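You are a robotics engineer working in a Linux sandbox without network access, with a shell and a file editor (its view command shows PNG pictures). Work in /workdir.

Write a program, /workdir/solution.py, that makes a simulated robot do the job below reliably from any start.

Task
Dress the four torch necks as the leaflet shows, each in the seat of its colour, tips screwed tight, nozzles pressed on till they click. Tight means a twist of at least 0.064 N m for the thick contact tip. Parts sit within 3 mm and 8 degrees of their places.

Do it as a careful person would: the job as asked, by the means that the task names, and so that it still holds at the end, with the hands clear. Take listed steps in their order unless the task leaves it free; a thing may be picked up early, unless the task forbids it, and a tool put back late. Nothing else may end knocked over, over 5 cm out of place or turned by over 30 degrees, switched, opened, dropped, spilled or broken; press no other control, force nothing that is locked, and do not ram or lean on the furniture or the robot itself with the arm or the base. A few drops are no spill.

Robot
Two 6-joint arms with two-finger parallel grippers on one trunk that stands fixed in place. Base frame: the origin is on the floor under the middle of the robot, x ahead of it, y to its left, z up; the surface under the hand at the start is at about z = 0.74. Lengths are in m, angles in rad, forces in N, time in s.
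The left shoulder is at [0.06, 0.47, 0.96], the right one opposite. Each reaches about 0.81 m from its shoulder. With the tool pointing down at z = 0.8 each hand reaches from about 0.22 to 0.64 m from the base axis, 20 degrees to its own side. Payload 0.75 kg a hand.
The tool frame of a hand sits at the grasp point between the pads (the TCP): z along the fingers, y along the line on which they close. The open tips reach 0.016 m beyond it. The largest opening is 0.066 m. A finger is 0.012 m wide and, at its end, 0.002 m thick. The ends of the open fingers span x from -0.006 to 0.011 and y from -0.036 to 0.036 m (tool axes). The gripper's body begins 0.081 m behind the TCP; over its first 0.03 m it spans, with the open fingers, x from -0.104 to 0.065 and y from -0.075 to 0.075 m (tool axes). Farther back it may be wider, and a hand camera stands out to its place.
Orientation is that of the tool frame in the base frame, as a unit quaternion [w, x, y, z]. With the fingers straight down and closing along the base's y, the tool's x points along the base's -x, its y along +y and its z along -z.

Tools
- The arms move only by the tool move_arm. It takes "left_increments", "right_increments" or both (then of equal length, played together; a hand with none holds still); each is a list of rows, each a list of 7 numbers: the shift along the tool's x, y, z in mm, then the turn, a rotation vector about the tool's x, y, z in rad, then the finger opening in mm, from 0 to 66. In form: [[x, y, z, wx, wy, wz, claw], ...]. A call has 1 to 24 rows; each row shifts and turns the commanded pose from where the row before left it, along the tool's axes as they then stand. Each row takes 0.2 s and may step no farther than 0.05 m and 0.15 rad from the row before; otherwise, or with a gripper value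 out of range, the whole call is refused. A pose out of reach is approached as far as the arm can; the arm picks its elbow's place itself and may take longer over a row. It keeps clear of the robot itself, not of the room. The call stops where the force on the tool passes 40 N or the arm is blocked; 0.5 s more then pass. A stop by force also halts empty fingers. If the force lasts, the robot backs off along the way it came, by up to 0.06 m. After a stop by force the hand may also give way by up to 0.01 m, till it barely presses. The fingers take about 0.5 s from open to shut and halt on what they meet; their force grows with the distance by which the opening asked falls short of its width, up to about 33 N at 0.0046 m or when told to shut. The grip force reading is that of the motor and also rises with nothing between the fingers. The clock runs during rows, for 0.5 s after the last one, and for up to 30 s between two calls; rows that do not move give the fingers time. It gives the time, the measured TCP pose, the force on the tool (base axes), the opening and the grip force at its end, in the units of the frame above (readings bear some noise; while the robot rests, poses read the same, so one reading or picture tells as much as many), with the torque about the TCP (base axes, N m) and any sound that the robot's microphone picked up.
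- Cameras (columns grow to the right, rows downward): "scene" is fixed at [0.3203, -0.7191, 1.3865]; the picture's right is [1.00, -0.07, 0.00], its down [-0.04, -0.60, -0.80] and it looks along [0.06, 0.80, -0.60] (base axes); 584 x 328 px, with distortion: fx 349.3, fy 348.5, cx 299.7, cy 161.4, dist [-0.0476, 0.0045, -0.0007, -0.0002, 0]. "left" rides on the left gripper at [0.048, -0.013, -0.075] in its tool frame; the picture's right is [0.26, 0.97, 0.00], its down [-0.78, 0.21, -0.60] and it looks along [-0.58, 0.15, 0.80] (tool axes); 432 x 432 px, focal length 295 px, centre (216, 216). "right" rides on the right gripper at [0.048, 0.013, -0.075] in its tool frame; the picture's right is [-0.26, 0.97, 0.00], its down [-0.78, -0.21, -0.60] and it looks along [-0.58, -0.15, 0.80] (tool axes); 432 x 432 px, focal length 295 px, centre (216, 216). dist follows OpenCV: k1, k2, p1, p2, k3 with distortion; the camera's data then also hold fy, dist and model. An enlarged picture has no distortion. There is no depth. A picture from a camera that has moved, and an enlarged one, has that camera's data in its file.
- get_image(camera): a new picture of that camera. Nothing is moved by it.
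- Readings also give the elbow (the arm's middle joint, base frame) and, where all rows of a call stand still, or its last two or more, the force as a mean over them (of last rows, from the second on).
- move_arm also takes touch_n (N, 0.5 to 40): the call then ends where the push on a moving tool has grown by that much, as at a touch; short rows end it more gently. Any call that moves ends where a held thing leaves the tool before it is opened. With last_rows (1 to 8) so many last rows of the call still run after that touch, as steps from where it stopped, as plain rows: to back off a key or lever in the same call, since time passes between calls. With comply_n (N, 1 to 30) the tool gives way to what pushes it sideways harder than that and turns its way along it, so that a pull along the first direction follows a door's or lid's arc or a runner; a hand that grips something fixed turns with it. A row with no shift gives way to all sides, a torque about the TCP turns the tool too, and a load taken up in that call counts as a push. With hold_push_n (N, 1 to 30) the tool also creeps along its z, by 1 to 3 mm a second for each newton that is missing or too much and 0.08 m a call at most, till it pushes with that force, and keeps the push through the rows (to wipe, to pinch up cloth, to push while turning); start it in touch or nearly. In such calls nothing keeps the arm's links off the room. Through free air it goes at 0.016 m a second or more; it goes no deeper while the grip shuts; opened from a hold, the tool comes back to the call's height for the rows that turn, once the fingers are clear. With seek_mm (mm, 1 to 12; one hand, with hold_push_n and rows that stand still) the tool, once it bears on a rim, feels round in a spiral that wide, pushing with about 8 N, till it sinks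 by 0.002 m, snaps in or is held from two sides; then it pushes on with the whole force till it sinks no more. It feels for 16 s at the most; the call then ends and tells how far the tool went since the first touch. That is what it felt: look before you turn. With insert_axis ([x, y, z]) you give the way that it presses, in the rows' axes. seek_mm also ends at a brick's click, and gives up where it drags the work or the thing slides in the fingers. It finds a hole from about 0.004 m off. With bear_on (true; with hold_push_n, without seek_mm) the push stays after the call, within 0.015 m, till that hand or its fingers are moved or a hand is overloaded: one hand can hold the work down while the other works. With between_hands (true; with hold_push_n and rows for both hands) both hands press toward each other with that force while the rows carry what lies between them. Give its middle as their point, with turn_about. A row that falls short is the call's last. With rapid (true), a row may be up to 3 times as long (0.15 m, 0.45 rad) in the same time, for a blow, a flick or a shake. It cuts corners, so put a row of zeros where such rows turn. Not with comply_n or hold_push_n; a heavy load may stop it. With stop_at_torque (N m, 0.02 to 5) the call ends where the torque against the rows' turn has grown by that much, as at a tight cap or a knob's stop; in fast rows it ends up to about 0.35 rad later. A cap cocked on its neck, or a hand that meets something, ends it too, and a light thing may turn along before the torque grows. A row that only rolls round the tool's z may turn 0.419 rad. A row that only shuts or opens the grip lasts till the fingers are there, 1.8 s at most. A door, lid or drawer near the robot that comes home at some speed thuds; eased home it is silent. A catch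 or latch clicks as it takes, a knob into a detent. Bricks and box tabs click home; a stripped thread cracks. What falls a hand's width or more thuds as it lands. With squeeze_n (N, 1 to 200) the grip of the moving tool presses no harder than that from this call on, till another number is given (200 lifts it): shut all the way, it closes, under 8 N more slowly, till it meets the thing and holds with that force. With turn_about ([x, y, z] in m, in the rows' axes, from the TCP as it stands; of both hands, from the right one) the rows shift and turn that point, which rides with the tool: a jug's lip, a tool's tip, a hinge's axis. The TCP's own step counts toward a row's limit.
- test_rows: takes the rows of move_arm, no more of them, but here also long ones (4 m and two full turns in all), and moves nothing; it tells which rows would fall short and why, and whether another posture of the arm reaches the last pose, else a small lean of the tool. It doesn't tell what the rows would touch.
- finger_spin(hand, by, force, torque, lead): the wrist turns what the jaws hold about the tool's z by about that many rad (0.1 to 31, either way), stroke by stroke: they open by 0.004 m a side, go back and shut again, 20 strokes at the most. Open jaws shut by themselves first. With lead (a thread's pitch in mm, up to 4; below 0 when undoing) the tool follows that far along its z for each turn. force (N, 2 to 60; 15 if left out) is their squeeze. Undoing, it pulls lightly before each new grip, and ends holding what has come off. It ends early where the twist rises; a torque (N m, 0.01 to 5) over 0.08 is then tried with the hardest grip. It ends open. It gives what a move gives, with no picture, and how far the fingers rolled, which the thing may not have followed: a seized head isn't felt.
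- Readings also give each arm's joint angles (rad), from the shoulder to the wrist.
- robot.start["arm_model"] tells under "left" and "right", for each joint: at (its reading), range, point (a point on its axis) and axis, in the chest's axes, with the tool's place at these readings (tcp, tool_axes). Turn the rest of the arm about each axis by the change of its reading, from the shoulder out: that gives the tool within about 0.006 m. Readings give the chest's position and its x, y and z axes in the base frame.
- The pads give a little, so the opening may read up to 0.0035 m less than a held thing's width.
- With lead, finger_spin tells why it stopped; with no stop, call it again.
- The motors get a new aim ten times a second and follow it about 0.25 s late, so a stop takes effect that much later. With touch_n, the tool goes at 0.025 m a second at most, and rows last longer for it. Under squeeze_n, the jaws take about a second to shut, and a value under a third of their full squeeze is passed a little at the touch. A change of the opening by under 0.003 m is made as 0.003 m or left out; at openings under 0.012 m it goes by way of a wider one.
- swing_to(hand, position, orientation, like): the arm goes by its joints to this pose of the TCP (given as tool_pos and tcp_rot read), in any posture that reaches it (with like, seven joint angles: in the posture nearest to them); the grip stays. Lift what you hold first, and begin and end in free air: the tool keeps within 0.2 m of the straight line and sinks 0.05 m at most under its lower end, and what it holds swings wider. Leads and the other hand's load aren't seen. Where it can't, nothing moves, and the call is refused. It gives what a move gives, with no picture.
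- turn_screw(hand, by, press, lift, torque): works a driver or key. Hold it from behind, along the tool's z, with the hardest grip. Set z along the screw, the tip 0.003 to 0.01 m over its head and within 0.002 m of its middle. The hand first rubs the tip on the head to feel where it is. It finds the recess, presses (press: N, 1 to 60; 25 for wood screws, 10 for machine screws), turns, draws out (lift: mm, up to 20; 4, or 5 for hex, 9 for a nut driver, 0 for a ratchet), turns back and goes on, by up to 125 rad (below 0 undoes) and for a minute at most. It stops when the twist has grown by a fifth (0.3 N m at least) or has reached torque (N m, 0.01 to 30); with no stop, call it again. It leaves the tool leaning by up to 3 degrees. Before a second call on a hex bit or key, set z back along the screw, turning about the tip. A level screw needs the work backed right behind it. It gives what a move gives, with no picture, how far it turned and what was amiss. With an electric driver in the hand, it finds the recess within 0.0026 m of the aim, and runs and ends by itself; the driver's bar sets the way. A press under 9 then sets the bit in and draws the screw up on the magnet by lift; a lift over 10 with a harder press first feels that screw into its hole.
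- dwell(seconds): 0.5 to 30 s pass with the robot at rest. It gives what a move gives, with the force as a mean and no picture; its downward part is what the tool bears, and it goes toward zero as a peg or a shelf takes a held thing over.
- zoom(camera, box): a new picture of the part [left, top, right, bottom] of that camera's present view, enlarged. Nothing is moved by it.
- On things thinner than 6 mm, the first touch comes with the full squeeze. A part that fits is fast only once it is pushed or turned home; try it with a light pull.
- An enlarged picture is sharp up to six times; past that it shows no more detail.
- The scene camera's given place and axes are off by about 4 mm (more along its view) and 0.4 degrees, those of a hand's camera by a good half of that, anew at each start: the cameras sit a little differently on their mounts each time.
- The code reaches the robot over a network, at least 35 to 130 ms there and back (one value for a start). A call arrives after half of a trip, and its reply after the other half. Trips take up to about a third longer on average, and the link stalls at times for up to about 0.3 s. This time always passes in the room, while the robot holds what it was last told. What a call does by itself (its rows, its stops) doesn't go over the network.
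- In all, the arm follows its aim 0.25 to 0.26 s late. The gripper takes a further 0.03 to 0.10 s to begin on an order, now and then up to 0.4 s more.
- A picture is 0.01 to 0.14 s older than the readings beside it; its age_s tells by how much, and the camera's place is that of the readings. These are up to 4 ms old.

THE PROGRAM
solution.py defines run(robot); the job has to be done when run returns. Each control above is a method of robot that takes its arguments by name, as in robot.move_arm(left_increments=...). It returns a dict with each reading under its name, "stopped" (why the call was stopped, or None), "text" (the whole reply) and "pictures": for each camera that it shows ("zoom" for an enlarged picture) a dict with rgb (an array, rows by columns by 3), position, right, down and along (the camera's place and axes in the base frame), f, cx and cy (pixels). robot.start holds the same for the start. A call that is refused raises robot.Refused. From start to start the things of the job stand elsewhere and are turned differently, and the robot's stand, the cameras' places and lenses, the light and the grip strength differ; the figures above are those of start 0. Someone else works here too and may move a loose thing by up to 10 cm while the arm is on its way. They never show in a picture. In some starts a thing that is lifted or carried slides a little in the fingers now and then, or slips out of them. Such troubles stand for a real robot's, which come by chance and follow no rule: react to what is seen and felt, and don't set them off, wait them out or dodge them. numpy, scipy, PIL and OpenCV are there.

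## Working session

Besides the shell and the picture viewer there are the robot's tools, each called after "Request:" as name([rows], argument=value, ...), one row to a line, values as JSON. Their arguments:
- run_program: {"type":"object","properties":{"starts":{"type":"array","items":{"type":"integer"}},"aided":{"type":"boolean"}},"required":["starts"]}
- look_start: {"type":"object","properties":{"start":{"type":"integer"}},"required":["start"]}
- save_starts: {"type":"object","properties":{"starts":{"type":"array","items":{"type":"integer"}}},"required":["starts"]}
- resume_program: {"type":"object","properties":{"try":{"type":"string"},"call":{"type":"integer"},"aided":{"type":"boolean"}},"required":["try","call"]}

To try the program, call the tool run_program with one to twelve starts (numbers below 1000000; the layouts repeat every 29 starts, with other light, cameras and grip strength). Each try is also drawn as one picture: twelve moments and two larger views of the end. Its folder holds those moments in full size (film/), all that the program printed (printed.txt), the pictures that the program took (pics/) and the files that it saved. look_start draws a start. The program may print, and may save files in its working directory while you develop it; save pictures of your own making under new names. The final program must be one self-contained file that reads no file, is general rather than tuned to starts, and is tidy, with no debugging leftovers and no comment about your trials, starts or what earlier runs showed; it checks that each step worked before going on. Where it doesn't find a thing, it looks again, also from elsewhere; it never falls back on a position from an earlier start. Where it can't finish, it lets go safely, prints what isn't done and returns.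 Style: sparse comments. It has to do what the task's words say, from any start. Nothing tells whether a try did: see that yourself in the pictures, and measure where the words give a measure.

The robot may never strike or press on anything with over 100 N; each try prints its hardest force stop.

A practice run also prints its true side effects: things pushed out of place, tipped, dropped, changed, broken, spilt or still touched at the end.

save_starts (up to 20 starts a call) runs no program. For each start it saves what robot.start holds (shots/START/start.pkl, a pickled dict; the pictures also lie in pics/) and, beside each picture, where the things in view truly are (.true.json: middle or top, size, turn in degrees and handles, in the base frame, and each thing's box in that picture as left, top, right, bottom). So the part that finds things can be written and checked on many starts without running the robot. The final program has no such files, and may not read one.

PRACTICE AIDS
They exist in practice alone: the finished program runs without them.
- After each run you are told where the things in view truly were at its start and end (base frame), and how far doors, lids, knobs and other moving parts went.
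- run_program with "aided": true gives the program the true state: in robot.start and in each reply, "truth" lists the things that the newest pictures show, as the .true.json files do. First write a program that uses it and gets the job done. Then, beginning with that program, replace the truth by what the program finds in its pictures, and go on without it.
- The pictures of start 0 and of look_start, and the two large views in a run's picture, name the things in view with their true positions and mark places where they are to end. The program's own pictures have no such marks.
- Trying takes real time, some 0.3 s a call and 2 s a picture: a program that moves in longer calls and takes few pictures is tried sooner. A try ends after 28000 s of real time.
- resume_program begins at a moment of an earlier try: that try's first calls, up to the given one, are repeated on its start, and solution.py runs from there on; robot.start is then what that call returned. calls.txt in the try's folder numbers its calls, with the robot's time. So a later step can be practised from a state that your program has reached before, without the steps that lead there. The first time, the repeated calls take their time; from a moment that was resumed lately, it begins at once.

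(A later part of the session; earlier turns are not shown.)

```bash
cd /workdir && cat src/bench.py src/parts.py src/find.py
```

```text
def fixture_costs(view):
    """Model points of the yellow tip rest and of the labels, each with a map of the distance to its colour."""
    r, g, b = np.moveaxis(view.rgb, -1, 0)
    top = view.rgb.max(-1) + 10
    yellow = (np.minimum(r, g) - b) / top > 0.4
    label = ((b - r) / top > 0.25) | (((r - g) / top > 0.4) & ((g - b) / top < 0.12)) | ((g - np.maximum(r, b)) / top > 0.18)
    rest = [(-0.115 + x, y, TIP_REST[1, 2]) for x in (-0.01, 0.01) for y in np.linspace(-0.09, 0.09, 14)]
    labels = [c + (x, y, 0) for c in LABELS for x in (-0.003, 0.003) for y in (-0.014, 0, 0.014)]
    around = [c + (x, y, 0) for c in LABELS for x, y in ((0.018, 0.015), (0.018, -0.015), (0, 0.036))]
    out = []
    for X, mask in ((rest, yellow), (labels, label), (around, ~(label | yellow))):
        d = np.minimum(cv2.distanceTransform((~mask).astype(np.uint8), cv2.DIST_L2, 3), 12)
        d[view.blocked > 0] = 7
        out.append((np.array(X), d))
    return out


def mismatch(view, costs, R, p):
    """The mean colour distance, in pixels, for each of many moves of the fixtures."""
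    total = 0
    for X, d in costs:
        uv = view.project(np.einsum("kij,nj->kni", R, X) + p[:, None])
        total = total + np.where(view.free(uv, False), view.sample(d, uv), 7).sum(1)
    return total / sum(len(X) for X, _ in costs)


def search_fixtures(view):
    """The pose of the fixtures in the frame of the view, and the mismatch."""
    costs, best = fixture_costs(view), (None, np.inf)
    centre = view.on_plane(np.array([[view.w / 2, view.h / 2.5]]), TABLE)[0] * (1, 1, 0)
    grid = np.arange(-0.36, 0.361, 0.009)
    p = centre + np.stack(np.meshgrid(grid, grid, [0]), -1).reshape(-1, 3)
    for yaw in np.arange(-0.6, 0.61, 0.06):
        c = mismatch(view, costs, np.broadcast_to(rz(yaw), (len(p), 3, 3)), p)
        if c.min() < best[1]:
            best = pose(rz(yaw), p[c.argmin()]), c.min()
    return best


def turn_to_fixtures(view, span):
    """Turns the camera until the colours of the fixtures lie where the model has them."""
    costs, eye, w = fixture_costs(view), view.T[:3, 3], np.zeros(3)
    for span, n in ((span, 15), (span / 7, 7)):
        g = np.linspace(-span, span, n)
        W = w + np.stack(np.meshgrid(g, g, g), -1).reshape(-1, 3)
        R = Rotation.from_rotvec(W).as_matrix()
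        w = W[(mismatch(view, costs, R, eye - R @ eye) + 15 * (W ** 2).sum(1)).argmin()]
    view.T = pose(rot(-w) @ view.T[:3, :3], eye)


def fit_fixtures(view, hidden, reaches, spread):
    """Fits the camera's pose to the fixtures' edges; gives the information, or None where the fit is poor."""
    start, x = view.T, np.zeros(6)
    E = fixture_edges(start[:3, 3])
    E = E[~hidden(E[:, :3], start[:3, 3])]
    for reach in reaches:
        i, uv, n = view.find_edges(E, reach, nudged(start, x))
        if len(i) < 40:
            return None
        x, r, H = solve(lambda y: ((view.project(E[i, :3], nudged(start, y)) - uv) * n).sum(1),
                        x, spread, 0, max(0.5, reach / 3), 3)
    view.quality = (np.abs(r) < 0.7).sum(), np.mean(np.abs(r) < 0.7)
    if view.quality[0] < 60 or view.quality[1] < 0.55:
        return None
    view.T = nudged(start, x)
    return H


def fit_shape(shape, sights, place, spread, reaches, extra=None):
    """Fits place(x) to the part's edges. A sight is a view, its camera's pose and a test for hidden points.

    Reaches are in mm. Gives the pose, the share of edge points found where expected, and their number.
    """
    x, share, count = np.zeros(len(spread)), 0, 0
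    for reach in reaches:
        found, T, count = [], place(x), 0
        for view, camera, hidden in sights:
            eye = camera[:3, 3]
            pixel = np.linalg.norm(apply(T, shape.length / 2 * EZ) - eye) / view.f[0]
            E = shape.edges(apply(inv(T), eye), max(0.001, 1.5 * pixel))
            if extra:
                E = np.vstack([E, extra(apply(inv(T), eye))])
            W = moved(T, E)
            seen = view.free(view.project(W[:, :3], camera), hidden is None)
            if hidden:
                seen &= ~hidden(W[:, :3], eye)
            i, uv, n = view.find_edges(W[seen], max(1.5, 1e-3 * reach / pixel), camera, False)
            found.append((view, camera, E[seen][i, :3], uv, n, max(0.6 * pixel, 2e-4, 3e-4 * reach) / pixel))
            count += seen.sum()
        if sum(len(f[2]) for f in found) < 8:
            return T, 0, count

        def residuals(y):
            P = place(y)
            return np.concatenate([((v.project(apply(P, X), c) - uv) * n).sum(1) / s for v, c, X, uv, n, s in found])
        x, r, _ = solve(residuals, x, spread, 0, 1, 3)
        share = (np.abs(r) < 1.3).sum() / count
    return place(x), share, count


def fit_on_table(shape, T, sights, reaches=(4, 2, 1, 0.5), rolled=True):
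    """Fits a part's place and turn, with its height and lean kept; a lying one is tried from several starts."""
    middle, upright = apply(T, shape.length / 2 * EZ), abs(T[2, 2]) > 0.8
    pivot = apply(T, 0.056 * EZ) if shape is NOZZLE else middle

    def fit(along, aside, yaw):
        def place(x):
            return pose(rz(yaw + x[2]), pivot + (x[0], x[1], 0) + along * T[:3, 2] + aside * np.cross(EZ, T[:3, 2])) @ shifted(T, -pivot)
        return fit_shape(shape, sights, place, [0.006, 0.006, 1e-6 if upright else 0.3], reaches)
    starts = [(0, 0, 0), (-0.006, 0, 0), (0.006, 0, 0), (0, 0, -0.2), (0, 0, 0.2), (0, 0, -0.4), (0, 0, 0.4)]
    starts += [(0, aside, 0) for aside in (-0.006, 0.006, -0.012, 0.012)] * rolled
    return max((fit(*start) for start in starts[:1 if upright else None]), key=lambda f: f[1])


def foot_edges(eye):
    """The outline of a neck's foot, a box with rounded edges."""
    E = box_outline((-0.0059, -0.0079, 0.001), (0.0059, 0.0079, 0.019), eye, WARM, (18, 22, 20))
    E = E[E[:, 2] < 0.0185]
    out = np.cross(E[:, 3:6], E[:, :3] - eye)
    E[:, 6:9] = out / np.linalg.norm(out, axis=1)[:, None] * np.sign((out * E[:, 6:9]).sum(1))[:, None]
    E[:, :3] += 0.001 * E[:, 6:9]
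    return E[~behind_post(E[:, :3], eye, (0, 0), 0.0146, 0.0196, 0.027)]


def fit_in_hand(shape, T, views, reaches, spread=0.004, extra=None):
    """Fits a held part's pose in the tool frame; the pads keep it near their middle plane."""
    sights = [(v, v.arm.mount, lambda X, eye, v=v: behind_fingers(X, eye, v.opening)) for v in views]
    pivot = apply(T, np.clip(apply(inv(T), 0.008 * EZ)[2], 0, shape.length) * EZ)
    across = unit(np.cross(T[:3, 2], EY))

    def place(x):
        R = rot(x[3] * EY) @ rot(x[4] * across) @ rot(x[5] * T[:3, 2])
        return pose(p=pivot + x[:3]) @ pose(R) @ shifted(T, -pivot)
    return fit_shape(shape, sights, place, [spread, 0.001, spread, 25 * spread, 0.04, 0.2 if extra else 1e-6], reaches, extra)


class Stack:
    """The upper end of a neck with what is on it, to be fitted as one."""

    length = 0.24

    def __init__(self, parts):
        self.parts = [(t.shape, pose(p=LEVELS[t.shape][2] * EZ)) for t in parts]

    def edges(self, eye, pitch):
        E = []
        for shape, T in self.parts:
            own = moved(T, shape.edges(eye - T[:3, 3], pitch))
            hidden = [other.covers(P, own[:, :3], eye) for other, P in self.parts if other is not shape]
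            E.append(own[~np.any(hidden + [own[:, 2] < 0.078], 0)])
        return np.vstack(E)


class Socket:
    """The mouth of an empty seat and its label, in the frame of a neck that stands in it."""

    length = 2 * FOOT

    @staticmethod
    def edges(eye, pitch):
        mouth, label = FOOT * EZ, LABELS[0] - SEATS[0] + FOOT * EZ
        return np.vstack([rect_edge(mouth, 0.0075, 0.0097, DARK, 14, 16), rect_edge(label, 0.0076, 0.0201, DARK, 6, 16),
                          rect_edge(label, 0.0057, 0.0182, BRIGHT, 6, 16)])


def fit_shifted(shape, T, sights, spread, reaches=(3, 1.5, 0.8, 0.5)):
    return fit_shape(shape, sights, lambda x: shifted(T, x), spread, reaches)


def find_foot(T, view):
    """Turns a held neck about its length until its foot matches the picture."""
    def match(P):
        E = moved(P, foot_edges(apply(inv(P), view.arm.mount[:3, 3])))
        i, uv, n = view.find_edges(E, 5, view.arm.mount, False)
        return np.exp(-((view.project(E[i, :3], view.arm.mount) - uv) * n).sum(1) ** 2 / 18).sum() / len(E)
    return max(T @ pose(rz(np.arange(0, np.pi, 0.07))), key=match)


def sight(world, view, skip=()):
    """A view with its camera's pose and a test for the points of the world that it cannot show."""
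    tool, held = view.T @ inv(view.arm.mount), view.arm.held

    def hidden(X, eye):
        out = world.hidden(X, eye, skip) | behind_fingers(apply(inv(tool), X), apply(inv(tool), eye), view.opening)
        return out | held.shape.covers(tool @ held.T, X, eye) if held else out
    return view, view.T, hidden


def find_leaflet(views):
    """Triangulates the print on the leaflet and lays a plane through it."""
    sift, marks, points = cv2.SIFT_create(500), [], []
    for v in views:
        far = v.on_plane(np.stack(np.meshgrid(np.arange(v.w), np.arange(v.h)), -1), TABLE)[..., 0] > 0.12
        keys, looks = sift.detectAndCompute(np.clip(v.rgb.mean(2), 0, 255).astype(np.uint8), np.uint8(far & (v.blocked == 0)))
        if len(keys) > 20:
            marks.append((v.T[:3, 3], unit(v.rays(np.array([k.pt for k in keys]) + 0.5)), looks))
    for k, (eye, rays, looks) in enumerate(marks):
        for other_eye, other_rays, other_looks in marks[:k]:
            pairs = [(a.queryIdx, a.trainIdx) for a, b in cv2.BFMatcher().knnMatch(looks, other_looks, 2) if a.distance < 0.75 * b.distance]
            if pairs:
                a, b, gap = rays[np.array(pairs)[:, 0]], other_rays[np.array(pairs)[:, 1]], other_eye - eye
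                n = np.cross(a, b)
                size = np.maximum(np.linalg.norm(n, axis=1), 1e-6)
                X = eye + a * ((np.cross(gap, b) * n).sum(1) / size ** 2)[:, None]
                points += list(X[(size > 0.15) & (np.abs(n @ gap) < 0.002 * size) & (X[:, 2] > TABLE + 0.015) & (X[:, 0] > 0.1)])
    if len(points) < 60:
        return None
    P, best = np.array(points), []
    for a, b, c in np.random.default_rng(0).choice(P, (400, 3)):
        n = np.cross(b - a, c - a)
        if np.linalg.norm(n) > 1e-4 and abs(unit(n)[0]) > 0.6:
            best = max(best, P[np.abs((P - a) @ unit(n)) < 0.003], key=len)
    if len(best) < 50:
        return None
    middle = best.mean(0)
    n = np.linalg.svd(best - middle, full_matrices=False)[2][2]
    n *= -np.sign(n[0])
    R, slope = rz(np.arctan2(-n[1], -n[0])), np.arccos(n[2])
    T = pose(R, middle - (middle[2] - TABLE) * (EZ + R[:, 0] / np.tan(slope)))
    y = np.sort(apply(inv(T), best)[:, 1])
    return Leaflet(T, min(y[2], y[-3] - LEAFLET_WIDTH), max(y[-3], y[2] + LEAFLET_WIDTH), slope)


def warmth(rgb):
    """How much each pixel looks like copper or like the orange of the rings."""
    r, g, b = np.moveaxis(rgb, -1, 0)
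    hue = (g - b) / np.maximum(r - b, 1)
    return np.clip(((r - b) / (r + 12) - 0.16) / 0.16, 0, 1) * np.clip((0.68 - hue) / 0.08, 0, 1) * np.clip((hue - 0.06) / 0.06, 0, 1)


class Overview:
    """Maps of a patch of the table, merged from several views: warmth, lightness and detail at a given height."""

    CELL = 0.0015

    def __init__(self, world, views, area, floor=TABLE):
        self.floor, self.sources = floor, []
        self.xy = np.stack(np.meshgrid(*(np.arange(a, b, self.CELL) for a, b in area.T), indexing="ij"), -1)
        solids = [world.leaflet.corners] + [corners(*b) for b in world.boxes[:4] if b[1, 2] > floor + 0.002]
        solids += [apply(t.T, t.shape.shell) for t in world.things if t.station is not None]
        for v in views:
            free = 1 - v.covered(solids)
            grey = np.log(v.rgb.mean(2) + 12)
            light = grey - np.log(cv2.medianBlur(np.clip(v.rgb.mean(2), 0, 255).astype(np.uint8), 51) + np.float32(12))
            smooth = cv2.GaussianBlur(grey, (0, 0), 0.8)
            detail = cv2.dilate(smooth, np.ones((5, 5))) - cv2.erode(smooth, np.ones((5, 5)))
            layers = [warmth(v.rgb), np.clip(2.5 * light, -1, 1), np.clip(6 * detail - 0.4, 0, 1), np.ones_like(grey)]
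            self.sources.append((v, (np.dstack(layers) * free[..., None]).astype(np.float32)))

    def at(self, height):
        X = np.dstack([self.xy, np.full(self.xy.shape[:2], self.floor + height)])
        total = np.zeros(X.shape[:2] + (4,), np.float32)
        for v, layers in self.sources:
            d = v.T[:3, 3] - X
            weight = (d[..., 2] ** 2 / (d ** 2).sum(-1)) ** 2 * (v.depth(X) > 0.05)
            total += v.sample(layers, v.project(X), cv2.BORDER_CONSTANT) * weight[..., None].astype(np.float32)
        return total[..., :3] / (total[..., 3:] + 0.02), np.minimum(total[..., 3] * 10, 1)


def band(u, v, u0, u1, r0, r1):
    return (u > u0) & (u < u1) & (np.abs(v) < r0 + (r1 - r0) * (u - u0) / (u1 - u0))


def patterns(shape, upright, yaw):
    """Height and terms (map, weight, region) that tell a part in the maps; regions are given in mm."""
    x, y = np.meshgrid(*[1e3 * Overview.CELL * np.arange(-n, n + 1) for n in [int((shape.length / 2 + 0.02) / Overview.CELL)] * 2],
                       indexing="ij")
    r, u, v = np.hypot(x, y), x * np.cos(yaw) + y * np.sin(yaw), y * np.cos(yaw) - x * np.sin(yaw)
    if shape is RING:
        return 0.009, [(0, 1, (r > 11) & (r < 15)), (0, -0.6, r < 7), (0, -0.6, (r > 19) & (r < 23))]
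    if shape is DIFFUSER and upright:
        return 0.019, [(1, 0.9, (r > 7.5) & (r < 10)), (1, -0.5, r < 6.3), (1, -0.4, (r > 11.3) & (r < 13.5)), (0, -1, r < 11)]
    if shape is NOZZLE and upright:
        return 0.06, [(0, 1, (r > 8) & (r < 11)), (0, -1, (r > 17) & (r < 21))]
    if shape is TIP:
        return 0.006, [(0, 1, band(u, v, -16, 16, 4.5, 4.5)), (0, -1.5, band(u, v, -23, 23, 12, 12) & ~band(u, v, -19, 19, 8, 8))]
    if shape is NOZZLE:
        cone = band(u, v, 13, 32, 12, 9)
        return 0.013, [(0, 0.7, cone), (0, -0.7, band(u, v, -5, 40, 20, 17) & ~band(u, v, 9, 36, 16, 13)),
                       (2, 0.4, band(u, v, -32, 8, 12, 12))]
    half, radius = 500 * shape.length, 1e3 * shape.radius
    return shape.radius, [(2, 0.9, band(u, v, -half, half, radius, radius)), (0, -1, band(u, v, -half, half, radius, radius)),
                          (2, -0.9, band(u, v, -half - 12, half + 12, radius + 12, radius + 12)
                           & ~band(u, v, -half - 6, half + 6, radius + 6, radius + 6))]


def resting(shape, upright, xy, yaw, floor=TABLE):
    """The pose of a part with its middle over xy; a lying one points its top toward yaw."""
    if upright:
        return pose(p=(*xy, floor))
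    R = rz(yaw) @ ry(np.pi / 2)
    return pose(R, np.array((*xy, floor + shape.radius)) - R[:, 2] * shape.length / 2)


def candidates(overview, shape, upright):
    """The likeliest poses of a kind of part, each with its score."""
    yaws = [0] if upright else np.arange(0, 6.28 if shape is NOZZLE else 3.14, np.pi / 12)
    maps, scores = overview.at(patterns(shape, upright, 0)[0])[0], []
    for yaw in yaws:
        terms = patterns(shape, upright, yaw)[1]
        scores.append(sum(cv2.filter2D(maps[..., k].copy(), -1, sum(w * m / m.sum() for i, w, m in terms if i == k).astype(np.float32),
                                       borderType=cv2.BORDER_CONSTANT) for k in {t[0] for t in terms}))
    best, turn_of = np.max(scores, 0), np.argmax(scores, 0)
    peaks = np.argwhere((best >= cv2.dilate(best, np.ones((13, 13)))) & (best > 0.3))
    return sorted(((best[i, j], resting(shape, upright, overview.xy[i, j], yaws[turn_of[i, j]], overview.floor)) for i, j in peaks),
                  key=lambda c: -c[0])[:12]


# Kinds of part, whether they stand, and the score that they need; as they are laid out and as they may fall.
USUAL = ((RING, True, 0.5), (DIFFUSER, True, 0.65), (TIP, False, 0.6), (NOZZLE, False, 0.65))
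FALLEN = ((NECK, False, 0.5), (NOZZLE, True, 0.7), (DIFFUSER, False, 0.45), (TIP, False, 0.45), (NOZZLE, False, 0.5),
          (RING, True, 0.38), (DIFFUSER, True, 0.5))


def clearness(world, view, thing):
    X, eye = apply(thing.T, thing.shape.shell[::5]), view.T[:3, 3]
    seen = view.free(view.project(X)) & (view.depth(X) > 0.05) & ~world.hidden(X, eye)
    return seen.mean() ** 2 / np.linalg.norm(thing.middle - eye)


def find_parts(world, views, ghosts):
    """Adds the loose parts that the views show, up to four of a kind; ghosts are things that proved not to be there."""
    rail = RAIL[:, :2] + [[-0.03], [0.03]]
    for area, floor, kinds in ((WORK_AREA, TABLE, USUAL), (rail, RAIL_TOP, USUAL), (WORK_AREA, TABLE, FALLEN), (rail, RAIL_TOP, FALLEN)):
        kinds = [k for k in kinds if world.missing(k[0])]
        overview = Overview(world, views, area, floor) if kinds else None
        for shape, upright, needed in kinds:
            for score, T in candidates(overview, shape, upright):
                thing = Thing(shape, T)
                taken = world.gaps(apply(T, np.outer((0.25, 0.5, 0.75), shape.length * EZ))).min() < 0.4 * min(shape.radius, shape.length / 2)
                doubts = sum(g.shape is shape and np.linalg.norm(g.middle - thing.middle) < 0.012 for g in ghosts)
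                afloat = floor > TABLE and box_distance(thing.middle * (1, 1, 0) + 0.76 * EZ, *RAIL) > 0
                if score > needed and world.missing(shape) and not taken and not afloat and doubts < 2:
                    best = sorted(views, key=lambda v: -clearness(world, v, thing))[:3]
                    fitted, share, _ = fit_on_table(shape, T, [sight(world, v) for v in best], (4, 2, 1.5), False)
                    thing.T = fitted if share > 0.4 else T
                    world.things.append(thing)


def colour_of(world, views, points):
    """The hue shares of the points that points(eye) gives, over all views that show them."""
    seen = [np.zeros((0, 3))]
    for v in views:
        X = points(v.T[:3, 3])
        X = X[v.free(v.project(X)) & (v.depth(X) > 0.05) & ~world.hidden(X, v.T[:3, 3])]
        if len(X):
            seen.append(v.sample(v.rgb, v.project(X)))
    seen = np.vstack(seen)
    if len(seen) < 6:
        raise Setback("a colour cannot be seen")
    return np.median(seen / seen.sum(1, keepdims=True), 0)


def read_colours(world, views):
    """Names the seats by their labels and gives each neck the name of the label that is most like it."""
    names = {"white": (1, 1, 1), "red": (4, 1, 1), "green": (1, 2.5, 1.3), "blue": (1, 1.8, 4)}
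    necks = [t for t in world.things if t.shape is NECK]
    labels = [colour_of(world, views, lambda eye: c + np.outer((-0.01, 0, 0.01), EY)) for c in LABELS]
    sleeves = [colour_of(world, views, lambda eye: apply(t.T, np.outer((0.036, 0.044, 0.052, 0.06), EZ))
                         + 0.0135 * unit((eye - t.middle) * (1, 1, 0))) for t in necks]

    def pairs(a, b):
        return zip(*linear_sum_assignment(np.linalg.norm(np.array(a)[:, None] - np.array(b), axis=-1)))
    for i, j in pairs(labels, [np.divide(c, sum(c)) for c in names.values()]):
        world.seats[i].colour = list(names)[j]
    for i, j in pairs(sleeves, labels):
        necks[i].colour = world.seats[j].colour
```

```bash
cd /workdir && cat src/plan.py
```

```text
def room(world, arm, q, opening=None, held=None, skip=(), floor=TABLE):
    """How much more room than needed the arm, and what it holds, has at each joint vector."""
    T = arm.model(q)
    P, keep = gripper_shell(arm.hand, arm.claw / 1e3 if opening is None else opening)
    if held is not None:
        P, keep = np.vstack([P, apply(held.T, held.shape.shell)]), np.concatenate([keep, np.zeros(len(held.shape.shell))])
    elbow, wrist = (apply(arm.base(arm.errors), p) for p in chain(arm.hand, q)[:2])
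    forearm = np.linspace(elbow, wrist, 7, axis=-2)
    return np.minimum((world.gaps(apply(T, P), skip, floor) - keep).min(-1), world.gaps(forearm, skip, within=0.08).min(-1) - 0.05)


def clear_of_trunk(hand, q):
    wrist, T = chain(hand, q)[1::2]
    P = np.concatenate([wrist[..., None, :], apply(T, [(-0.1, 0, -0.11), (0.06, 0, -0.08), (0, 0, 0)])], -2)
    return (P[..., 0] > 0.17).all(-1)


def route(world, arm, goal, margin=0.012):
    """Joint vectors that lead the arm clear of everything to goal, or None. On the way it keeps above all loose parts."""
    ends, up = np.array([arm.q, goal]), np.array([0, -1.0, 0, 0, 0, 0])
    lifts, checked = (0, 0.1, 0.2, 0.35, 0.5), {}

    def room_at(q):
        return room(world, arm, q, held=arm.held, floor=TABLE + 0.025)
    tight = room_at(ends) - 0.001

    def clear(a, b):
        key = a.tobytes() + b.tobytes()
        if key not in checked:
            path = between(arm.hand, a, b, 0.012, 0.09)
            away = [np.abs(offset(fk(arm.hand, q), fk(arm.hand, path)) * (1, 1, 1, 0.1, 0.1, 0.1)).sum(1) for q in ends]
            need = np.minimum(margin, np.min(tight[:, None] + 0.15 * np.array(away), 0))
            checked[key] = all((room_at(path[k::4]) >= need[k::4]).all() for k in range(min(4, len(path))))
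        return checked[key]

    for a, b in sorted(zip(*combinations(lifts, lifts)), key=sum):
        p, q = ends[0] + a * up, goal + b * up
        # The wrist passes its straight posture with all other joints at rest.
        crossing = [np.where(np.arange(6) == 4, 0.3 * np.sign(end[4]), (p + q) / 2) for end in (p, q) if p[4] * q[4] < 0]
        stops = [ends[0]] + [p] * int(a > 0) + crossing + [q] * int(b > 0) + [goal]
        if all(clear(*leg) for leg in zip(stops, stops[1:])):
            return stops[1:]
    return None


def widest(world, arm, poses, flip, openings, skip):
    """The widest of these openings that leaves the fingers room at all the poses."""
    q = arm.reach(np.array(poses), flip)
    return max(openings, key=lambda o: min(room(world, arm, q, o, None, skip, TABLE - 0.001).min(), 0.0015) + 1e-3 * o)


def viewpoints(arm, target, distances, slants):
    """Joint vectors from which the camera has the target ahead of the fingertips, and the slant of each view."""
    distance, slant, side, spin, flip = combinations(distances, slants, np.arange(0, 6.28, 0.4), np.arange(0, 6.28, 0.4), (1, -1))
    R = aim(side, slant, spin)
    q = arm.reach(pose(R @ rx(-0.25), target - distance[:, None] * R[..., 2]) @ inv(arm.mount), flip)
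    ok = ease(q) > 0.4
    ok[ok] = clear_of_trunk(arm.hand, q[ok])
    return q[ok], slant[ok]


def grasp(tilt, height, pad):
    """The tool's pose in a part's frame: leaned by tilt from straight down, with the point pad (x, z) on the part's axis."""
    R = aim(0, np.radians(tilt))
    return pose(R, height * EZ - R @ (pad[0], 0, pad[1]))


def upright_grasp(tilt, lowest):
    """A grasp of a short standing part, with the fingertips at a given height."""
    t = np.radians(tilt)
    return grasp(tilt, lowest + 0.004 * np.cos(t) + 0.006 * np.sin(t), (0.005, 0.012))


def lying_grasp(tilt, height, below):
    """A grasp of a lying part, with the fingertips a given way below its axis."""
    lean = np.radians(abs(90 - tilt))
    return grasp(tilt, height, (0.003, 0.016 - (below - 0.005 * np.sin(lean)) / np.cos(lean)))


AZIMUTHS = np.arange(72) * np.pi / 36
GRASPS = {NECK: [grasp(tilt, height, (0.004, 0.008)) for tilt, height in ((25, 0.065), (38, 0.055), (50, 0.045), (62, 0.042))],
          RING: [upright_grasp(tilt, 0.002) for tilt in (20, 30, 40, 50)],
          DIFFUSER: [upright_grasp(tilt, 0.006) for tilt in (20, 30, 40, 50)] + [lying_grasp(tilt, 0.0105, 0.007) for tilt in (60, 80)],
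          TIP: [lying_grasp(tilt, 0.019, 0.0045) for tilt in (55, 68, 80, 95, 110)],
          NOZZLE: [lying_grasp(tilt, 0.028, 0.011) for tilt in (55, 68, 80, 95, 110)]}
# Heights of a part's lower end above the neck's: where it is just clear, where it starts to fit closely, where it rests.
LEVELS = {NECK: (FOOT, FOOT, 0), RING: (0.134, 0.112, 0.085), DIFFUSER: (0.134, 0.134, 0.112), TIP: (0.134, 0.134, 0.1255),
          NOZZLE: (0.16, 0.131, 0.095)}


def stances(world, arm, T, opening, skip, lifts=(0.04,)):
    """The cost (inf: unfit) of tool poses from which the hand is also to draw back and to rise, and the wrist's flip for each."""
    shape, T = T.shape[:-2], T.reshape(-1, 4, 4)
    fingertips = apply(T, [p for side in (-1, 1) for p in finger_corners(opening, side, FINGER[:2])])
    costs = np.full((2, len(T)), np.inf)
    for cost, flip in zip(costs, (1, -1)):
        i = np.flatnonzero((ease(arm.reach(T, flip)) > 0.08) & (fingertips[..., 2].min(-1) > TABLE + 0.0005))
        qs = np.array([arm.reach(P, flip) for P in [T[i], backed(T[i], 0.04)] + [shifted(T[i], h * EZ) for h in lifts]])
        easy, space = ease(qs).min(0), np.full(len(i), 0.009)
        ok = (easy > 0.08) & clear_of_trunk(arm.hand, qs).all(0) & (np.ptp(qs, axis=0).max(-1) < 1)
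        for q in qs:
            for k in np.array_split(np.flatnonzero(ok), ok.sum() // 300 + 1) if ok.any() else ():
                space[k] = np.minimum(space[k], room(world, arm, q[k], opening, None, skip, TABLE - 0.008))
            ok &= space > 0
        cost[i[ok]] = 0.2 / easy[ok] + 0.003 / (space[ok] + 0.001) + np.abs(qs[0, ok]) @ (0, 0, 0, 0.05, 0, 0.02) - 0.5
    return costs.min(0).reshape(shape), (1 - 2 * costs.argmin(0)).reshape(shape)


def direct_grasps(shape, P):
    """Tool poses [grasp, turn] at a part that rests at P, by the grasps with which it can be put in its place."""
    turns = AZIMUTHS[::2] if abs(P[2, 2]) > 0.8 else np.array([0, -0.1, 0.1])
    return P @ pose(rz(turns)) @ np.array(GRASPS[shape])[:, None]


def taking_costs(world, arms, thing, P):
    """The cost [arm, grasp] of taking a part from the table, were it to rest at P."""
    T = direct_grasps(thing.shape, P)
    return np.array([stances(world, arm, T, 2 * thing.shape.radius + 0.007, [thing])[0].min(-1) for arm in arms])


def station_stances(world, arm, shape, station, grasps, azimuths=AZIMUTHS):
    """Stances [grasp, azimuth] at a part that is in its place on a station."""
    clear, _, rest = LEVELS[shape]
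    T = station.T @ pose(rz(azimuths), rest * EZ) @ np.array(grasps)[:, None]
    skip = [t for t in world.stack(station) if t.shape is shape]
    return stances(world, arm, T, 2 * shape.radius + 0.009, skip, ((clear - rest) / 2, clear - rest + 0.015))


def loose_holds(thing, lifting):
    """Other ways to take hold of a part on the table, to lift it or just to drag it: tool poses, opening, skew and cost."""
    shape, r = thing.shape, thing.shape.posts[:, 0].max()
    if thing.upright:
        yaw, spots, sways = 0, [shape.length], (0, -0.12, 0.12)
        ways = [(2 * r + 0.006, d, 0, 0.6 - 100 * d) for d in (0.004, 0.006)] if lifting else [(0, 0.005 if shape is RING else 0.002, 0, 0)]
    else:
        yaw, sways = np.arctan2(thing.T[1, 2], thing.T[0, 2]), (0, -0.15, 0.15, -0.3, 0.3)
        spots = {TIP: (0.013, 0.018, 0.023), NOZZLE: (0.012, 0.028, 0.04), NECK: (0.045, 0.065)}.get(shape, [shape.length / 2])
        if lifting:
            ways = [(2 * r / np.cos(s) + 0.01 * abs(np.tan(s)) + 0.006, max(0.0035, 0.45 * r), s, abs(s)) for s in (0, -0.35, 0.35, -0.7, 0.7)]
        else:
            ways = [(2 * r * np.sin(a), -r * np.cos(a), 0, 1 - a) for a in (0.55, 0.9)]
    for opening, depth, skew, cost in ways:
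        heading, lean, sway, spot = combinations(AZIMUTHS[::2] if thing.upright else (0, np.pi), np.arange(-10, 11) * 0.095, sways, spots)
        R = ry(np.pi - lean)
        edge = np.column_stack([0.0034 + np.clip(0.0075 * lean, -0.003, 0.003), 0 * lean, np.full(len(lean), 0.016)])
        p = np.outer(max(depth, 0) / 2 * np.tan(lean), EX) - depth * EZ - (R @ edge[..., None])[..., 0]
        T = pose(rz(yaw + skew + heading) @ rx(sway), apply(thing.T, np.outer(spot, EZ))) @ pose(R, p)
        yield T, opening, skew, cost + np.abs(sway) + 0.3 * np.abs(lean) + 20 * np.abs(spot - np.median(spots))


Hold = collections.namedtuple("Hold", "cost arm T flip opening skew")


def best_hold(world, arms, thing, lifting, noise=np.zeros):
    holds = []
    for T, opening, skew, extra in loose_holds(thing, lifting):
        for arm in arms:
            cost, flip = stances(world, arm, T, opening, [thing])
            k = (cost + extra + noise(len(T))).argmin()
            holds.append(Hold(cost[k] + extra[k], arm, T[k], flip[k], opening, skew))
    return min(holds, key=lambda h: h.cost + noise(1)[0])


def free_spots(world, shape, upright, arms):
    """Resting poses [spot, turn] with room around them, those within easy reach of the arms first."""
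    xy = np.column_stack(combinations(*(np.arange(a + 0.045, b - 0.045, 0.02) for a, b in WORK_AREA.T + ((0.02, 0), (0, 0)))))
    X = np.column_stack([xy, np.full(len(xy), TABLE + 0.006)])
    spare = world.gaps(X, floor=0, within=0.1) - (shape.radius if upright else shape.length / 2) - 0.022
    strain = sum(np.abs(np.linalg.norm(xy - arm.shoulder[:2], axis=1) - 0.42) for arm in arms) - 3 * np.minimum(spare, 0.02)
    order = [i for i in np.argsort(strain) if spare[i] > 0]
    return [np.array([resting(shape, upright, xy[i], yaw) for yaw in AZIMUTHS[::4]]) for i in order]


def longest_arc(world, arm, station, G):
    """The longest smooth run of azimuths, clockwise, through which the hand can turn a contact tip."""
    azimuths, best = -np.arange(-72, 73) * np.pi / 36, (0, None, None)
    T = station.T @ pose(rz(azimuths), (LEVELS[TIP][2] + 0.002) * EZ) @ G
    cost, flip = stances(world, arm, T, 0.026, [t for t in world.stack(station) if t.shape is TIP], (0.004,))
    q = arm.reach(T, flip)
    breaks = np.flatnonzero(~(np.abs(np.diff(q, axis=0)).max(1) < 0.3) | (cost[1:] > 0.9) | (cost[:-1] > 0.9))
    for run in np.split(np.arange(len(T)), breaks + 1):
        if len(run) > best[0]:
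            best = len(run), azimuths[run], flip[run[0]]
    return best


class NeckRoutes:
    """A neck's foot fits its seat only two ways round, and an arm reaches a station only from some sides, if at all.

    So a neck may have to be set down in a free pocket or seat and taken anew. Turns count in steps of 5 degrees.
    """

    def __init__(self, world, arms):
        self.stations, scene, costs = world.pockets + world.seats, copy.copy(world), []
        for other in self.stations + [None]:
            scene.things = world.loose() + ([Thing(NECK, other.T, other)] if other else [])
            costs.append([[station_stances(scene, arm, NECK, s, GRASPS[NECK])[0] for s in self.stations] for arm in arms])
        self.beside = np.array(costs)

    def costs(self, goal, taken):
        """The cost of a stance [arm, station, grasp, azimuth], and those left for a neck that is held [arm, grasp, turn
        in the hand] or that stands [station, turn]."""
        taken, goal = [self.stations.index(s) for s in taken], self.stations.index(goal)
        stance = 1 + self.beside[taken + [-1]].max(0)
        stance[:, taken] = np.inf
        azimuth, turn_ = np.ogrid[:72, :36]
        standing = np.full((8, 36), np.inf)
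        for _ in range(5):
            standing[4:, 1:], standing[goal, 0] = np.inf, 0
            held = (stance[..., None] + standing[:, None, (azimuth + turn_) % 36]).min((1, 3))
            standing = (stance[..., None] + held[:, None, :, (turn_ - azimuth) % 36]).min((0, 2, 3))
            standing[4:] += 1.5
        standing[4:, 1:], standing[goal, 0] = np.inf, 0
        return stance, np.minimum(held, 99), standing

    def best_order(self, goals, seated):
        """The order in which to move the necks; goals maps where each stands to its seat."""
        @functools.cache
        def finish(done):
            options = []
            for start in goals.keys() - done:
                taken = seated + [goals[s] if s in done else s for s in goals if s is not start]
                stance, held, _ = self.costs(goals[start], taken)
                cost = min((stance[:, self.stations.index(start)].min(-1) + held.mean(-1)).min(), 99) + 99 * (goals[start] in taken)
                later, order = finish(done | {start})
                options.append((cost + later, [start] + order))
            return min(options, key=lambda o: o[0], default=(0, []))
        return finish(frozenset())
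```

```bash
cd /workdir && cat src/skills.py
```

```text
class Worker:
    """Moves one arm at a time, looks at things and handles them."""

    def __init__(self, robot):
        link = Link(robot)
        self.arms = [Arm(link, hand) for hand in HANDS]
        self.world = World()
        self.busy, self.stale, self.ghosts = None, False, []
        self.doubt, self.random = 0, np.random.default_rng(0)

    def noise(self, size):
        """Added to costs, so that what has just failed is tried in another way."""
        return 0.4 * self.doubt * self.random.random(size)

    def park(self):
        if self.busy:
            self.travel(self.busy, self.busy.rest)
            self.busy = None

    def travel(self, arm, goal):
        if self.busy is not arm:
            self.park()
            self.busy = arm
        for _ in range(3):
            path = route(self.world, arm, goal)
            if path is None:
                self.withdraw(arm)
                continue
            arm.follow(path)
            if np.abs(arm.q - goal).max() < 0.08:
                return
        raise Setback("the arm does not get there")

    def withdraw(self, arm):
        """Draws the hand back or up, whichever way has more room."""
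        T = arm.T
        moves = [0.045 * EZ] if arm.held else [0.045 * unit(up * EZ - back * T[:3, 2]) for back, up in ((1, 0), (1, 0.5), (1, 2), (0, 1))]
        paths = [arm.reach(shifted(T, np.outer((0.3, 0.6, 1), d)), np.sign(arm.q[4])) for d in moves]
        spaces = [min(room(self.world, arm, q).min(), 0.002) if ease(q).min() > 0 else -1 for q in paths]
        arm.glide(shifted(T, moves[np.argmax(spaces)]) if max(spaces) > -1 else backed(T, 0.03))

    def look(self, arm, target, distances, slants, cost=None, floor=TABLE + 0.03):
        """A picture of target from a viewpoint with room, the steepest unless a cost is given; None if there is none."""
        q, slant = viewpoints(arm, target, distances, slants)
        if not len(q):
            return None
        costs = cost(q) if cost else slant + 0.1 * np.abs(q - arm.q).max(1) + 0.2 * (q[:, 4] * arm.q[4] < 0)
        q = q[np.argsort(costs + self.noise(len(q)))[:600]]
        for batch in np.array_split(q, len(q) // 40 + 1):
            ok = room(self.world, arm, batch, 0.066, floor=floor) > 0.015
            if ok.any():
                self.travel(arm, batch[ok.argmax()])
                return arm.picture()
        return None

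    def nearer_arm(self, X):
        return min(self.arms, key=lambda arm: np.linalg.norm(arm.shoulder - X))

    def lose(self, thing):
        self.world.things.remove(thing)
        self.ghosts.append(thing)
        self.stale = True
        raise Setback(f"the {thing} is not where it was seen")

    def refit(self, thing, views):
        """Places a part anew by close pictures; for a contact tip this also tells which way it points."""
        shape, sights = thing.shape, [sight(self.world, v, [thing]) for v in views]
        if thing.station:
            T, share, _ = fit_shifted(shape, thing.T, sights, [0.0015, 0.0015, 0.001])
        else:
            starts = [thing.T]
            if not thing.upright and not thing.turn_known:
                starts.append(thing.T @ pose(rx(np.pi), shape.length * EZ))
            T, share, _ = max((fit_on_table(shape, P, sights) for P in starts), key=lambda f: f[1])
        if share < 0.33:
            self.lose(thing)
        thing.T = T

    def inspect(self, thing):
        """Looks at a lying part from near by."""
        arm = self.nearer_arm(thing.middle)
        arm.claw = 66.0

        def cost(q):
            eyes = (arm.model(q) @ arm.mount)[:, :3, 3]
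            rays = unit(eyes - thing.middle)
            blocked = self.world.gaps(np.linspace(thing.middle + 0.02 * rays, eyes, 12), [thing], 0).min(0) < 0.012
            return np.abs(rays @ thing.T[:3, 2]) + 1 - rays[:, 2] + 2 * blocked + 0.1 * np.abs(q - arm.q).max(1)
        view = self.look(arm, thing.middle, (0.2, 0.26), (0.1, 0.35, 0.6, 0.85), cost)
        if view is None:
            raise Setback(f"the {thing} cannot be looked at")
        self.refit(thing, [arm.close_up(thing.middle, thing.shape.length + 0.03)])
        thing.turn_known = True

    def reach_for(self, thing, hold):
        """Brings the open fingers round a part, after a last look at it; gives their pose."""
        arm, G, seen = hold.arm, inv(thing.T) @ hold.T, thing.T
        openings = hold.opening + np.array((0, 0.004, 0.008, 0.02))
        arm.claw = 1e3 * min(widest(self.world, arm, [backed(hold.T, 0.04)], hold.flip, openings, [thing]), 0.066)
        self.travel(arm, arm.reach(backed(hold.T, 0.04), hold.flip))
        self.refit(thing, [arm.picture()])
        T = thing.T @ G
        if np.abs(apply(thing.T, thing.shape.shell) - apply(seen, thing.shape.shell)).max() > 0.005 \
                and stances(self.world, arm, T, hold.opening, [thing])[0] == np.inf:
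            raise Setback(f"the {thing} has moved")
        if hold.opening > 2 * thing.shape.radius:
            arm.grip(widest(self.world, arm, [T, backed(T, 0.02)], hold.flip, openings[:3], [thing]))
        else:
            arm.grip(hold.opening)
        for back, within in ((0.014, 0.001), (0, 0.0012)):
            arm.glide(backed(T, back))
            arm.home_in(PADS, apply(backed(T, back), PADS), within, tries=3)
        return T

    def take(self, thing, hold):
        """Grips a part and lifts it."""
        arm, T = hold.arm, self.reach_for(thing, hold)
        arm.width = arm.grip(0)
        if abs(arm.width - GRIPPED[thing.shape]) > 0.0025:
            self.lose(thing)
        place, station = thing.T, thing.station
        squared = pose(rz(hold.skew), T[:3, 3]) @ shifted(place, -T[:3, 3])
        self.world.things.remove(thing)
        thing.T, thing.station, thing.home, arm.held = inv(T) @ squared, None, False, thing
        try:
            if station and station.is_seat:
                self.draw_out(arm)
            arm.glide(shifted(T, 0.04 * EZ))
        except Setback:
            self.let_go(arm, place, station)
            raise

    def draw_out(self, arm):
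        """Pulls a neck from a seat by force rather than by way, for any push to the side wedges it."""
        T = arm.T
        for force in (6, 9, 12, 15, 18, 21, 24):
            arm.glide(shifted(T, (arm.T[2, 3] - T[2, 3] + 0.002) * EZ), force=force * EZ)
            if arm.T[2, 3] - T[2, 3] > FOOT:
                return
        raise Setback(f"the {arm.held} sticks in the seat")

    def check_hold(self, arm, views):
        thing = arm.held
        T, share, _ = fit_in_hand(thing.shape, thing.T, views, (5, 2.5, 1, 0.5))
        if share > 0.35:
            thing.T = T
        if thing.shape is NECK:
            close = arm.close_up(apply(arm.T @ thing.T, 0.012 * EZ), 0.05)
            T, share, _ = fit_in_hand(NECK, find_foot(thing.T, close), [views[0], close], (1.5, 0.8, 0.5, 0.4), 0.001, foot_edges)
            if share > 0.35:
                thing.T, thing.turn_known = T, True

    def let_go(self, arm, T, station=None):
        """Opens the hand where it is and draws it back; the part is then taken to be at T."""
        thing, arm.held = arm.held, None
        thing.T, thing.station = T, station
        self.world.things.append(thing)
        openings = arm.width + np.array((0.007, 0.011, 0.015))
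        arm.grip(widest(self.world, arm, [arm.T], np.sign(arm.q[4]), openings, self.world.stack(station) if station else [thing]))
        self.withdraw(arm)

    def set_down(self, arm, wanted):
        """Lays the held part on a free spot from which it is easily taken; wanted adds a cost for each [arm, grasp]."""
        thing, shape = arm.held, arm.held.shape
        self.check_hold(arm, [arm.picture()])
        G, upright = inv(thing.T), abs((arm.T @ thing.T)[2, 2]) > 0.8 and shape in (RING, DIFFUSER)
        G = pose(rz(-np.arctan2(G[1, 2], G[0, 2]))) @ G if not upright else G
        users = [a for a, costs in zip(self.arms, wanted) if costs.min() < 2]
        best = (np.inf, None, None)
        for n, P in enumerate(free_spots(self.world, shape, upright, users + [arm])[:120]):
            cost, flip = stances(self.world, arm, shifted(P, 0.001 * EZ) @ G, arm.width + 0.009, [])
            for k in np.argsort(cost)[:1 if upright else len(P):2]:
                if cost[k] < min(best[0], 3):
                    later = np.sort((taking_costs(self.world, self.arms, thing, P[k]) + wanted).min(1))
                    best = min(best, (cost[k] + later[0] + 0.2 * min(later[1], 3), P[k], flip[k]), key=lambda b: b[0])
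            if best[0] < 0.5 + 0.03 * n:
                break
        if best[1] is None:
            raise Setback(f"there is no free spot for the {thing}")
        T, point = best[1] @ G, apply(thing.T, shape.length / 2 * EZ)
        self.travel(arm, arm.reach(shifted(T, 0.04 * EZ), best[2]))
        arm.glide(shifted(T, 0.008 * EZ))
        arm.sink(point, apply(T, point), 0.001)
        self.let_go(arm, best[1])
        if upright:
            self.refit(thing, [arm.picture()])
        else:
            self.inspect(thing)

    def drag(self, thing, hold):
        """Draws a part that cannot be gripped out of its corner, with the fingertips on it."""
        arm, start, others = hold.arm, thing.T, np.linspace(0.3, 1, 4)
        shell, options = apply(start, thing.shape.shell), []
        space = min(self.world.gaps(shell, [thing], 0).min() - 0.001, 0.002)
        for length, azimuth in zip(*combinations((0.015, 0.03, 0.06), AZIMUTHS[::6])):
            d = np.outer(others, length * rz(azimuth)[:, 0])
            cost, flip = stances(self.world, arm, shifted(hold.T, d), hold.opening, [thing])
            if cost.max() < np.inf and self.world.gaps(shell + d[:, None], [thing], 0).min() > space:
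                thing.T = shifted(start, d[-1])
                later = best_hold(self.world, self.arms, thing, True).cost
                options.append((min(later, 9) + 0.3 * cost.max() + 8 * length + self.noise(1)[0], d[-1]))
        thing.T = start
        if not options:
            raise Setback(f"the {thing} cannot be moved")
        d = min(options, key=lambda o: o[0])[1]
        T, force = self.reach_for(thing, hold), (0 if thing.shape is RING else -4) * EZ
        arm.glide(T, force=force, point=PADS)
        arm.glide(shifted(T, d), 0.003, force=force, point=PADS)
        thing.T = shifted(thing.T, d)
        arm.glide(shifted(T, d + 0.04 * EZ))
        self.inspect(thing)

    def relocate(self, thing, wanted):
        """Moves a part that lies awkwardly to a better spot, or a step toward it; tells whether there was a way."""
        for self.world.give in (0, 0.007):
            hold = best_hold(self.world, self.arms, thing, True, self.noise)
            other = best_hold(self.world, self.arms, thing, False, self.noise) if hold.cost > 2.5 else hold
            if min(hold.cost, other.cost) < np.inf:
                break
        try:
            if other.cost + 0.7 < hold.cost:
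                self.drag(thing, other)
            elif hold.cost < np.inf:
                self.take(thing, hold)
                self.world.give = 0
                self.set_down(hold.arm, wanted)
        finally:
            self.world.give = 0
        return min(hold.cost, other.cost) < np.inf

    def locate(self, station, views, but=None):
        """The pose of a station as these views show it."""
        stack = [t for t in self.world.stack(station) if t is not but]
        if not stack and not station.is_seat:
            return station.T
        sights = [sight(self.world, v, stack) for v in views]
        T, share, _ = fit_shifted(Stack(stack) if stack else Socket, station.T, sights, [0.001, 0.001, 0.0005])
        return T if share > 0.4 else station.T

    def put(self, arm, station, azimuth, flip):
        """Fits the held part to a station, lets go and checks that it is there."""
        thing = arm.held
        clear, mouth, rest = LEVELS[thing.shape]
        base = station.T

        def at(height):
            return base @ pose(rz(azimuth), height * EZ) @ inv(thing.T)
        self.travel(arm, arm.reach(at(clear + 0.015), flip))
        for miss in SEARCH:
            arm.glide(at(clear + 0.007))
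            views = [arm.picture(), arm.close_up(apply(base, clear * EZ), 0.06)]
            azimuth += self.hold_turn(arm, views)
            base = self.locate(station, views)
            arm.glide(at(mouth + 0.005))
            if self.enter(arm, apply(base, (*miss, mouth))):
                return self.push_home(arm, base[2, 3] + rest, station)
        arm.glide(at(clear + 0.015))
        raise Setback(f"the {thing} does not go onto {station}")

    def enter(self, arm, mouth):
        """Lowers the held part; tells whether it has gone in far enough to be let go."""
        shape, point = arm.held.shape, arm.held.T[:3, 3]

        def depth():
            return mouth[2] - apply(arm.T, point)[2]
        try:
            arm.sink(point, mouth, 0.005)
        except Setback:
            if shape is TIP and arm.reading("opening") < arm.width - 0.002:
                return True
            raise
        if shape is TIP:
            return depth() > 0.0012
        if 0.0025 < depth() < 0.009:
            arm.glide(shifted(arm.T, (depth() - 0.012) * EZ), 0.004, force=-2 * EZ, point=point)
        if shape is NECK and depth() < 0.008:
            arm.seek()
        return depth() > 0.008

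    def hold_turn(self, arm, views):
        """Checks the hold; gives the half turn by which the part's frame has changed with that, if any."""
        before = arm.held.T
        self.check_hold(arm, views)
        return np.pi * (before[:3, 0] @ arm.held.T[:3, 0] < 0)

    def push_home(self, arm, height, station):
        """Presses the held part down till its lower end is at this height, or a nozzle till it clicks, and lets go."""
        thing, clicks, point = arm.held, arm.clicks, arm.held.T[:3, 3]
        T = shifted(arm.T, (height - apply(arm.T, point)[2]) * EZ)
        if thing.shape is not TIP:
            for force in (0, 8, 14, 20, 26) if thing.shape is NOZZLE else (0, 3, 7):
                arm.glide(T, 0.008, force=-force * EZ, point=point)
                if arm.clicks > clicks if thing.shape is NOZZLE else apply(arm.T, point)[2] < height + 0.002:
                    break
            if force > 3:
                arm.glide(arm.T, force=0 * EZ)
        thing.clicked = thing.clicked or arm.clicks > clicks
        X = (T @ thing.T)[:3, 0]
        self.let_go(arm, pose(rz(np.arctan2(X[1], X[0])), station.T[:3, 3] + LEVELS[thing.shape][2] * EZ), station)
        self.confirm(thing, [arm.picture(), self.close_up(arm, thing)])

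    def close_up(self, arm, thing):
        length = min(thing.shape.length, 0.06)
        return arm.close_up(apply(thing.T, (length / 2 - 0.005) * EZ), length + 0.04)

    def confirm(self, thing, views):
        """Checks by pictures that a part is on its station, and how high it sits on what is below it."""
        station, shape = thing.station, thing.shape
        clear, _, rest = LEVELS[shape]
        base, sights = self.locate(station, views, thing), [sight(self.world, v, [thing]) for v in views]
        across = unit(np.cross(thing.middle - views[0].T[:3, 3], EZ))

        def fit(height):
            return fit_shape(shape, sights, lambda x: pose(thing.T[:3, :3], base[:3, 3] + x[0] * across + (height + x[1]) * EZ),
                             [0.001, 0.003], (3, 1.5, 0.8, 0.5))
        T, share, _ = max(map(fit, np.arange(rest, rest + 0.011 if shape is TIP else clear, 0.004)), key=lambda f: f[1])
        if share < 0.35:
            self.lose(thing)
        thing.proud = T[2, 3] - base[2, 3] - rest
        thing.T = pose(T[:3, :3], apply(station.T, (rest + thing.proud) * EZ))
        thing.home = thing.proud < 0.002 and shape is not TIP and (shape is not NOZZLE or thing.clicked or thing.proud < 0.001)
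        return T

    def press_again(self, thing):
        """Takes a part that sits too high anew and pushes it down."""
        T = thing.T @ pose(rz(AZIMUTHS)) @ np.array(GRASPS[thing.shape])[:, None]
        station, opening = thing.station, 2 * thing.shape.radius + 0.009
        costs, flips = np.array([stances(self.world, arm, T, opening, [thing], (-thing.proud,)) for arm in self.arms]).swapaxes(0, 1)
        k = cheapest(costs + self.noise(costs.shape))
        arm = self.arms[k[0]]
        T = self.reach_for(thing, Hold(0, arm, T[k[1:]], flips[k], opening, 0))
        arm.width = arm.grip(0)
        self.world.things.remove(thing)
        thing.T, arm.held = inv(T) @ thing.T, thing
        self.push_home(arm, (T @ thing.T)[2, 3] - thing.proud, station)

    def screw(self, tip):
        """Turns a contact tip down, stroke by stroke, till it stops and the hardest grip slips on it."""
        station = tip.station
        arcs = [(longest_arc(self.world, arm, station, G), arm, G) for arm in self.arms for G in TWISTS]
        (n, azimuths, flip), arm, G = max(arcs, key=lambda a: min(a[0][0], 28) - 8 * self.noise(1)[0])
        if n < 8:
            raise Setback(f"there is no room to turn the tip on {station}")
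        first, last = azimuths[max(n - 28, 0) // 2:][:28][[0, -1]]
        point, place = apply(inv(G), 0.019 * EZ), tip.T[:3, 3]

        def at(azimuth):
            return pose(rz(azimuth), place) @ G

        def sweep(end, step, **options):
            start = (first + last) / 2 + wrap(np.arctan2(arm.T[1, 2], arm.T[0, 2]) - (first + last) / 2)
            turns = np.linspace(start, end, int(abs(end - start) / step) + 2)[1:]
            return arm.follow(arm.reach(at(turns), flip), point=point, **options)
        arm.claw, tight, stops, ends = 26.0, False, 0, 0
        self.travel(arm, arm.reach(backed(at(first), 0.04), flip))
        for _ in range(32):
            place = self.confirm(tip, [arm.picture(), self.close_up(arm, tip)])[:3, 3]
            if tight:
                break
            if np.linalg.norm(offset(arm.T, at(first))[:3]) > 0.01:
                arm.glide(at(first))
            arm.home_in(point, place + 0.019 * EZ, 0.0015, tries=2)
            arm.grip(0, 12 if tip.proud > 0.0012 else 200)
            if tip.proud > 0.0012:
                sweep(last, 0.12, force=-2 * EZ)
            else:
                stops += sweep(max(last, first - 1.1), 0.05, force=-2 * EZ, stop_at_torque=0.09)
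                ends += 1
                tight = ends >= 7
            arm.grip(0.026)
            sweep(first, 0.12)
        tip.home = tight
        self.withdraw(arm)


def cheapest(costs):
    if not np.min(costs) < 50:
        raise Setback("no arm can get at it")
    return np.unravel_index(np.argmin(costs), np.shape(costs))


PADS = np.array((0.003, 0, 0.012))
GRIPPED = {NECK: 0.0232, RING: 0.0283, DIFFUSER: 0.0188, TIP: 0.0108, NOZZLE: 0.0268}
SEARCH = 1e-3 * np.array([(0, 0), (0, 0), (1.2, 0), (-1.2, 0), (0, 1.2), (0, -1.2)])
TWISTS = [grasp(tilt, 0.019, (0.003, 0.005)) for tilt in (80, 70, 90, 60)]
```

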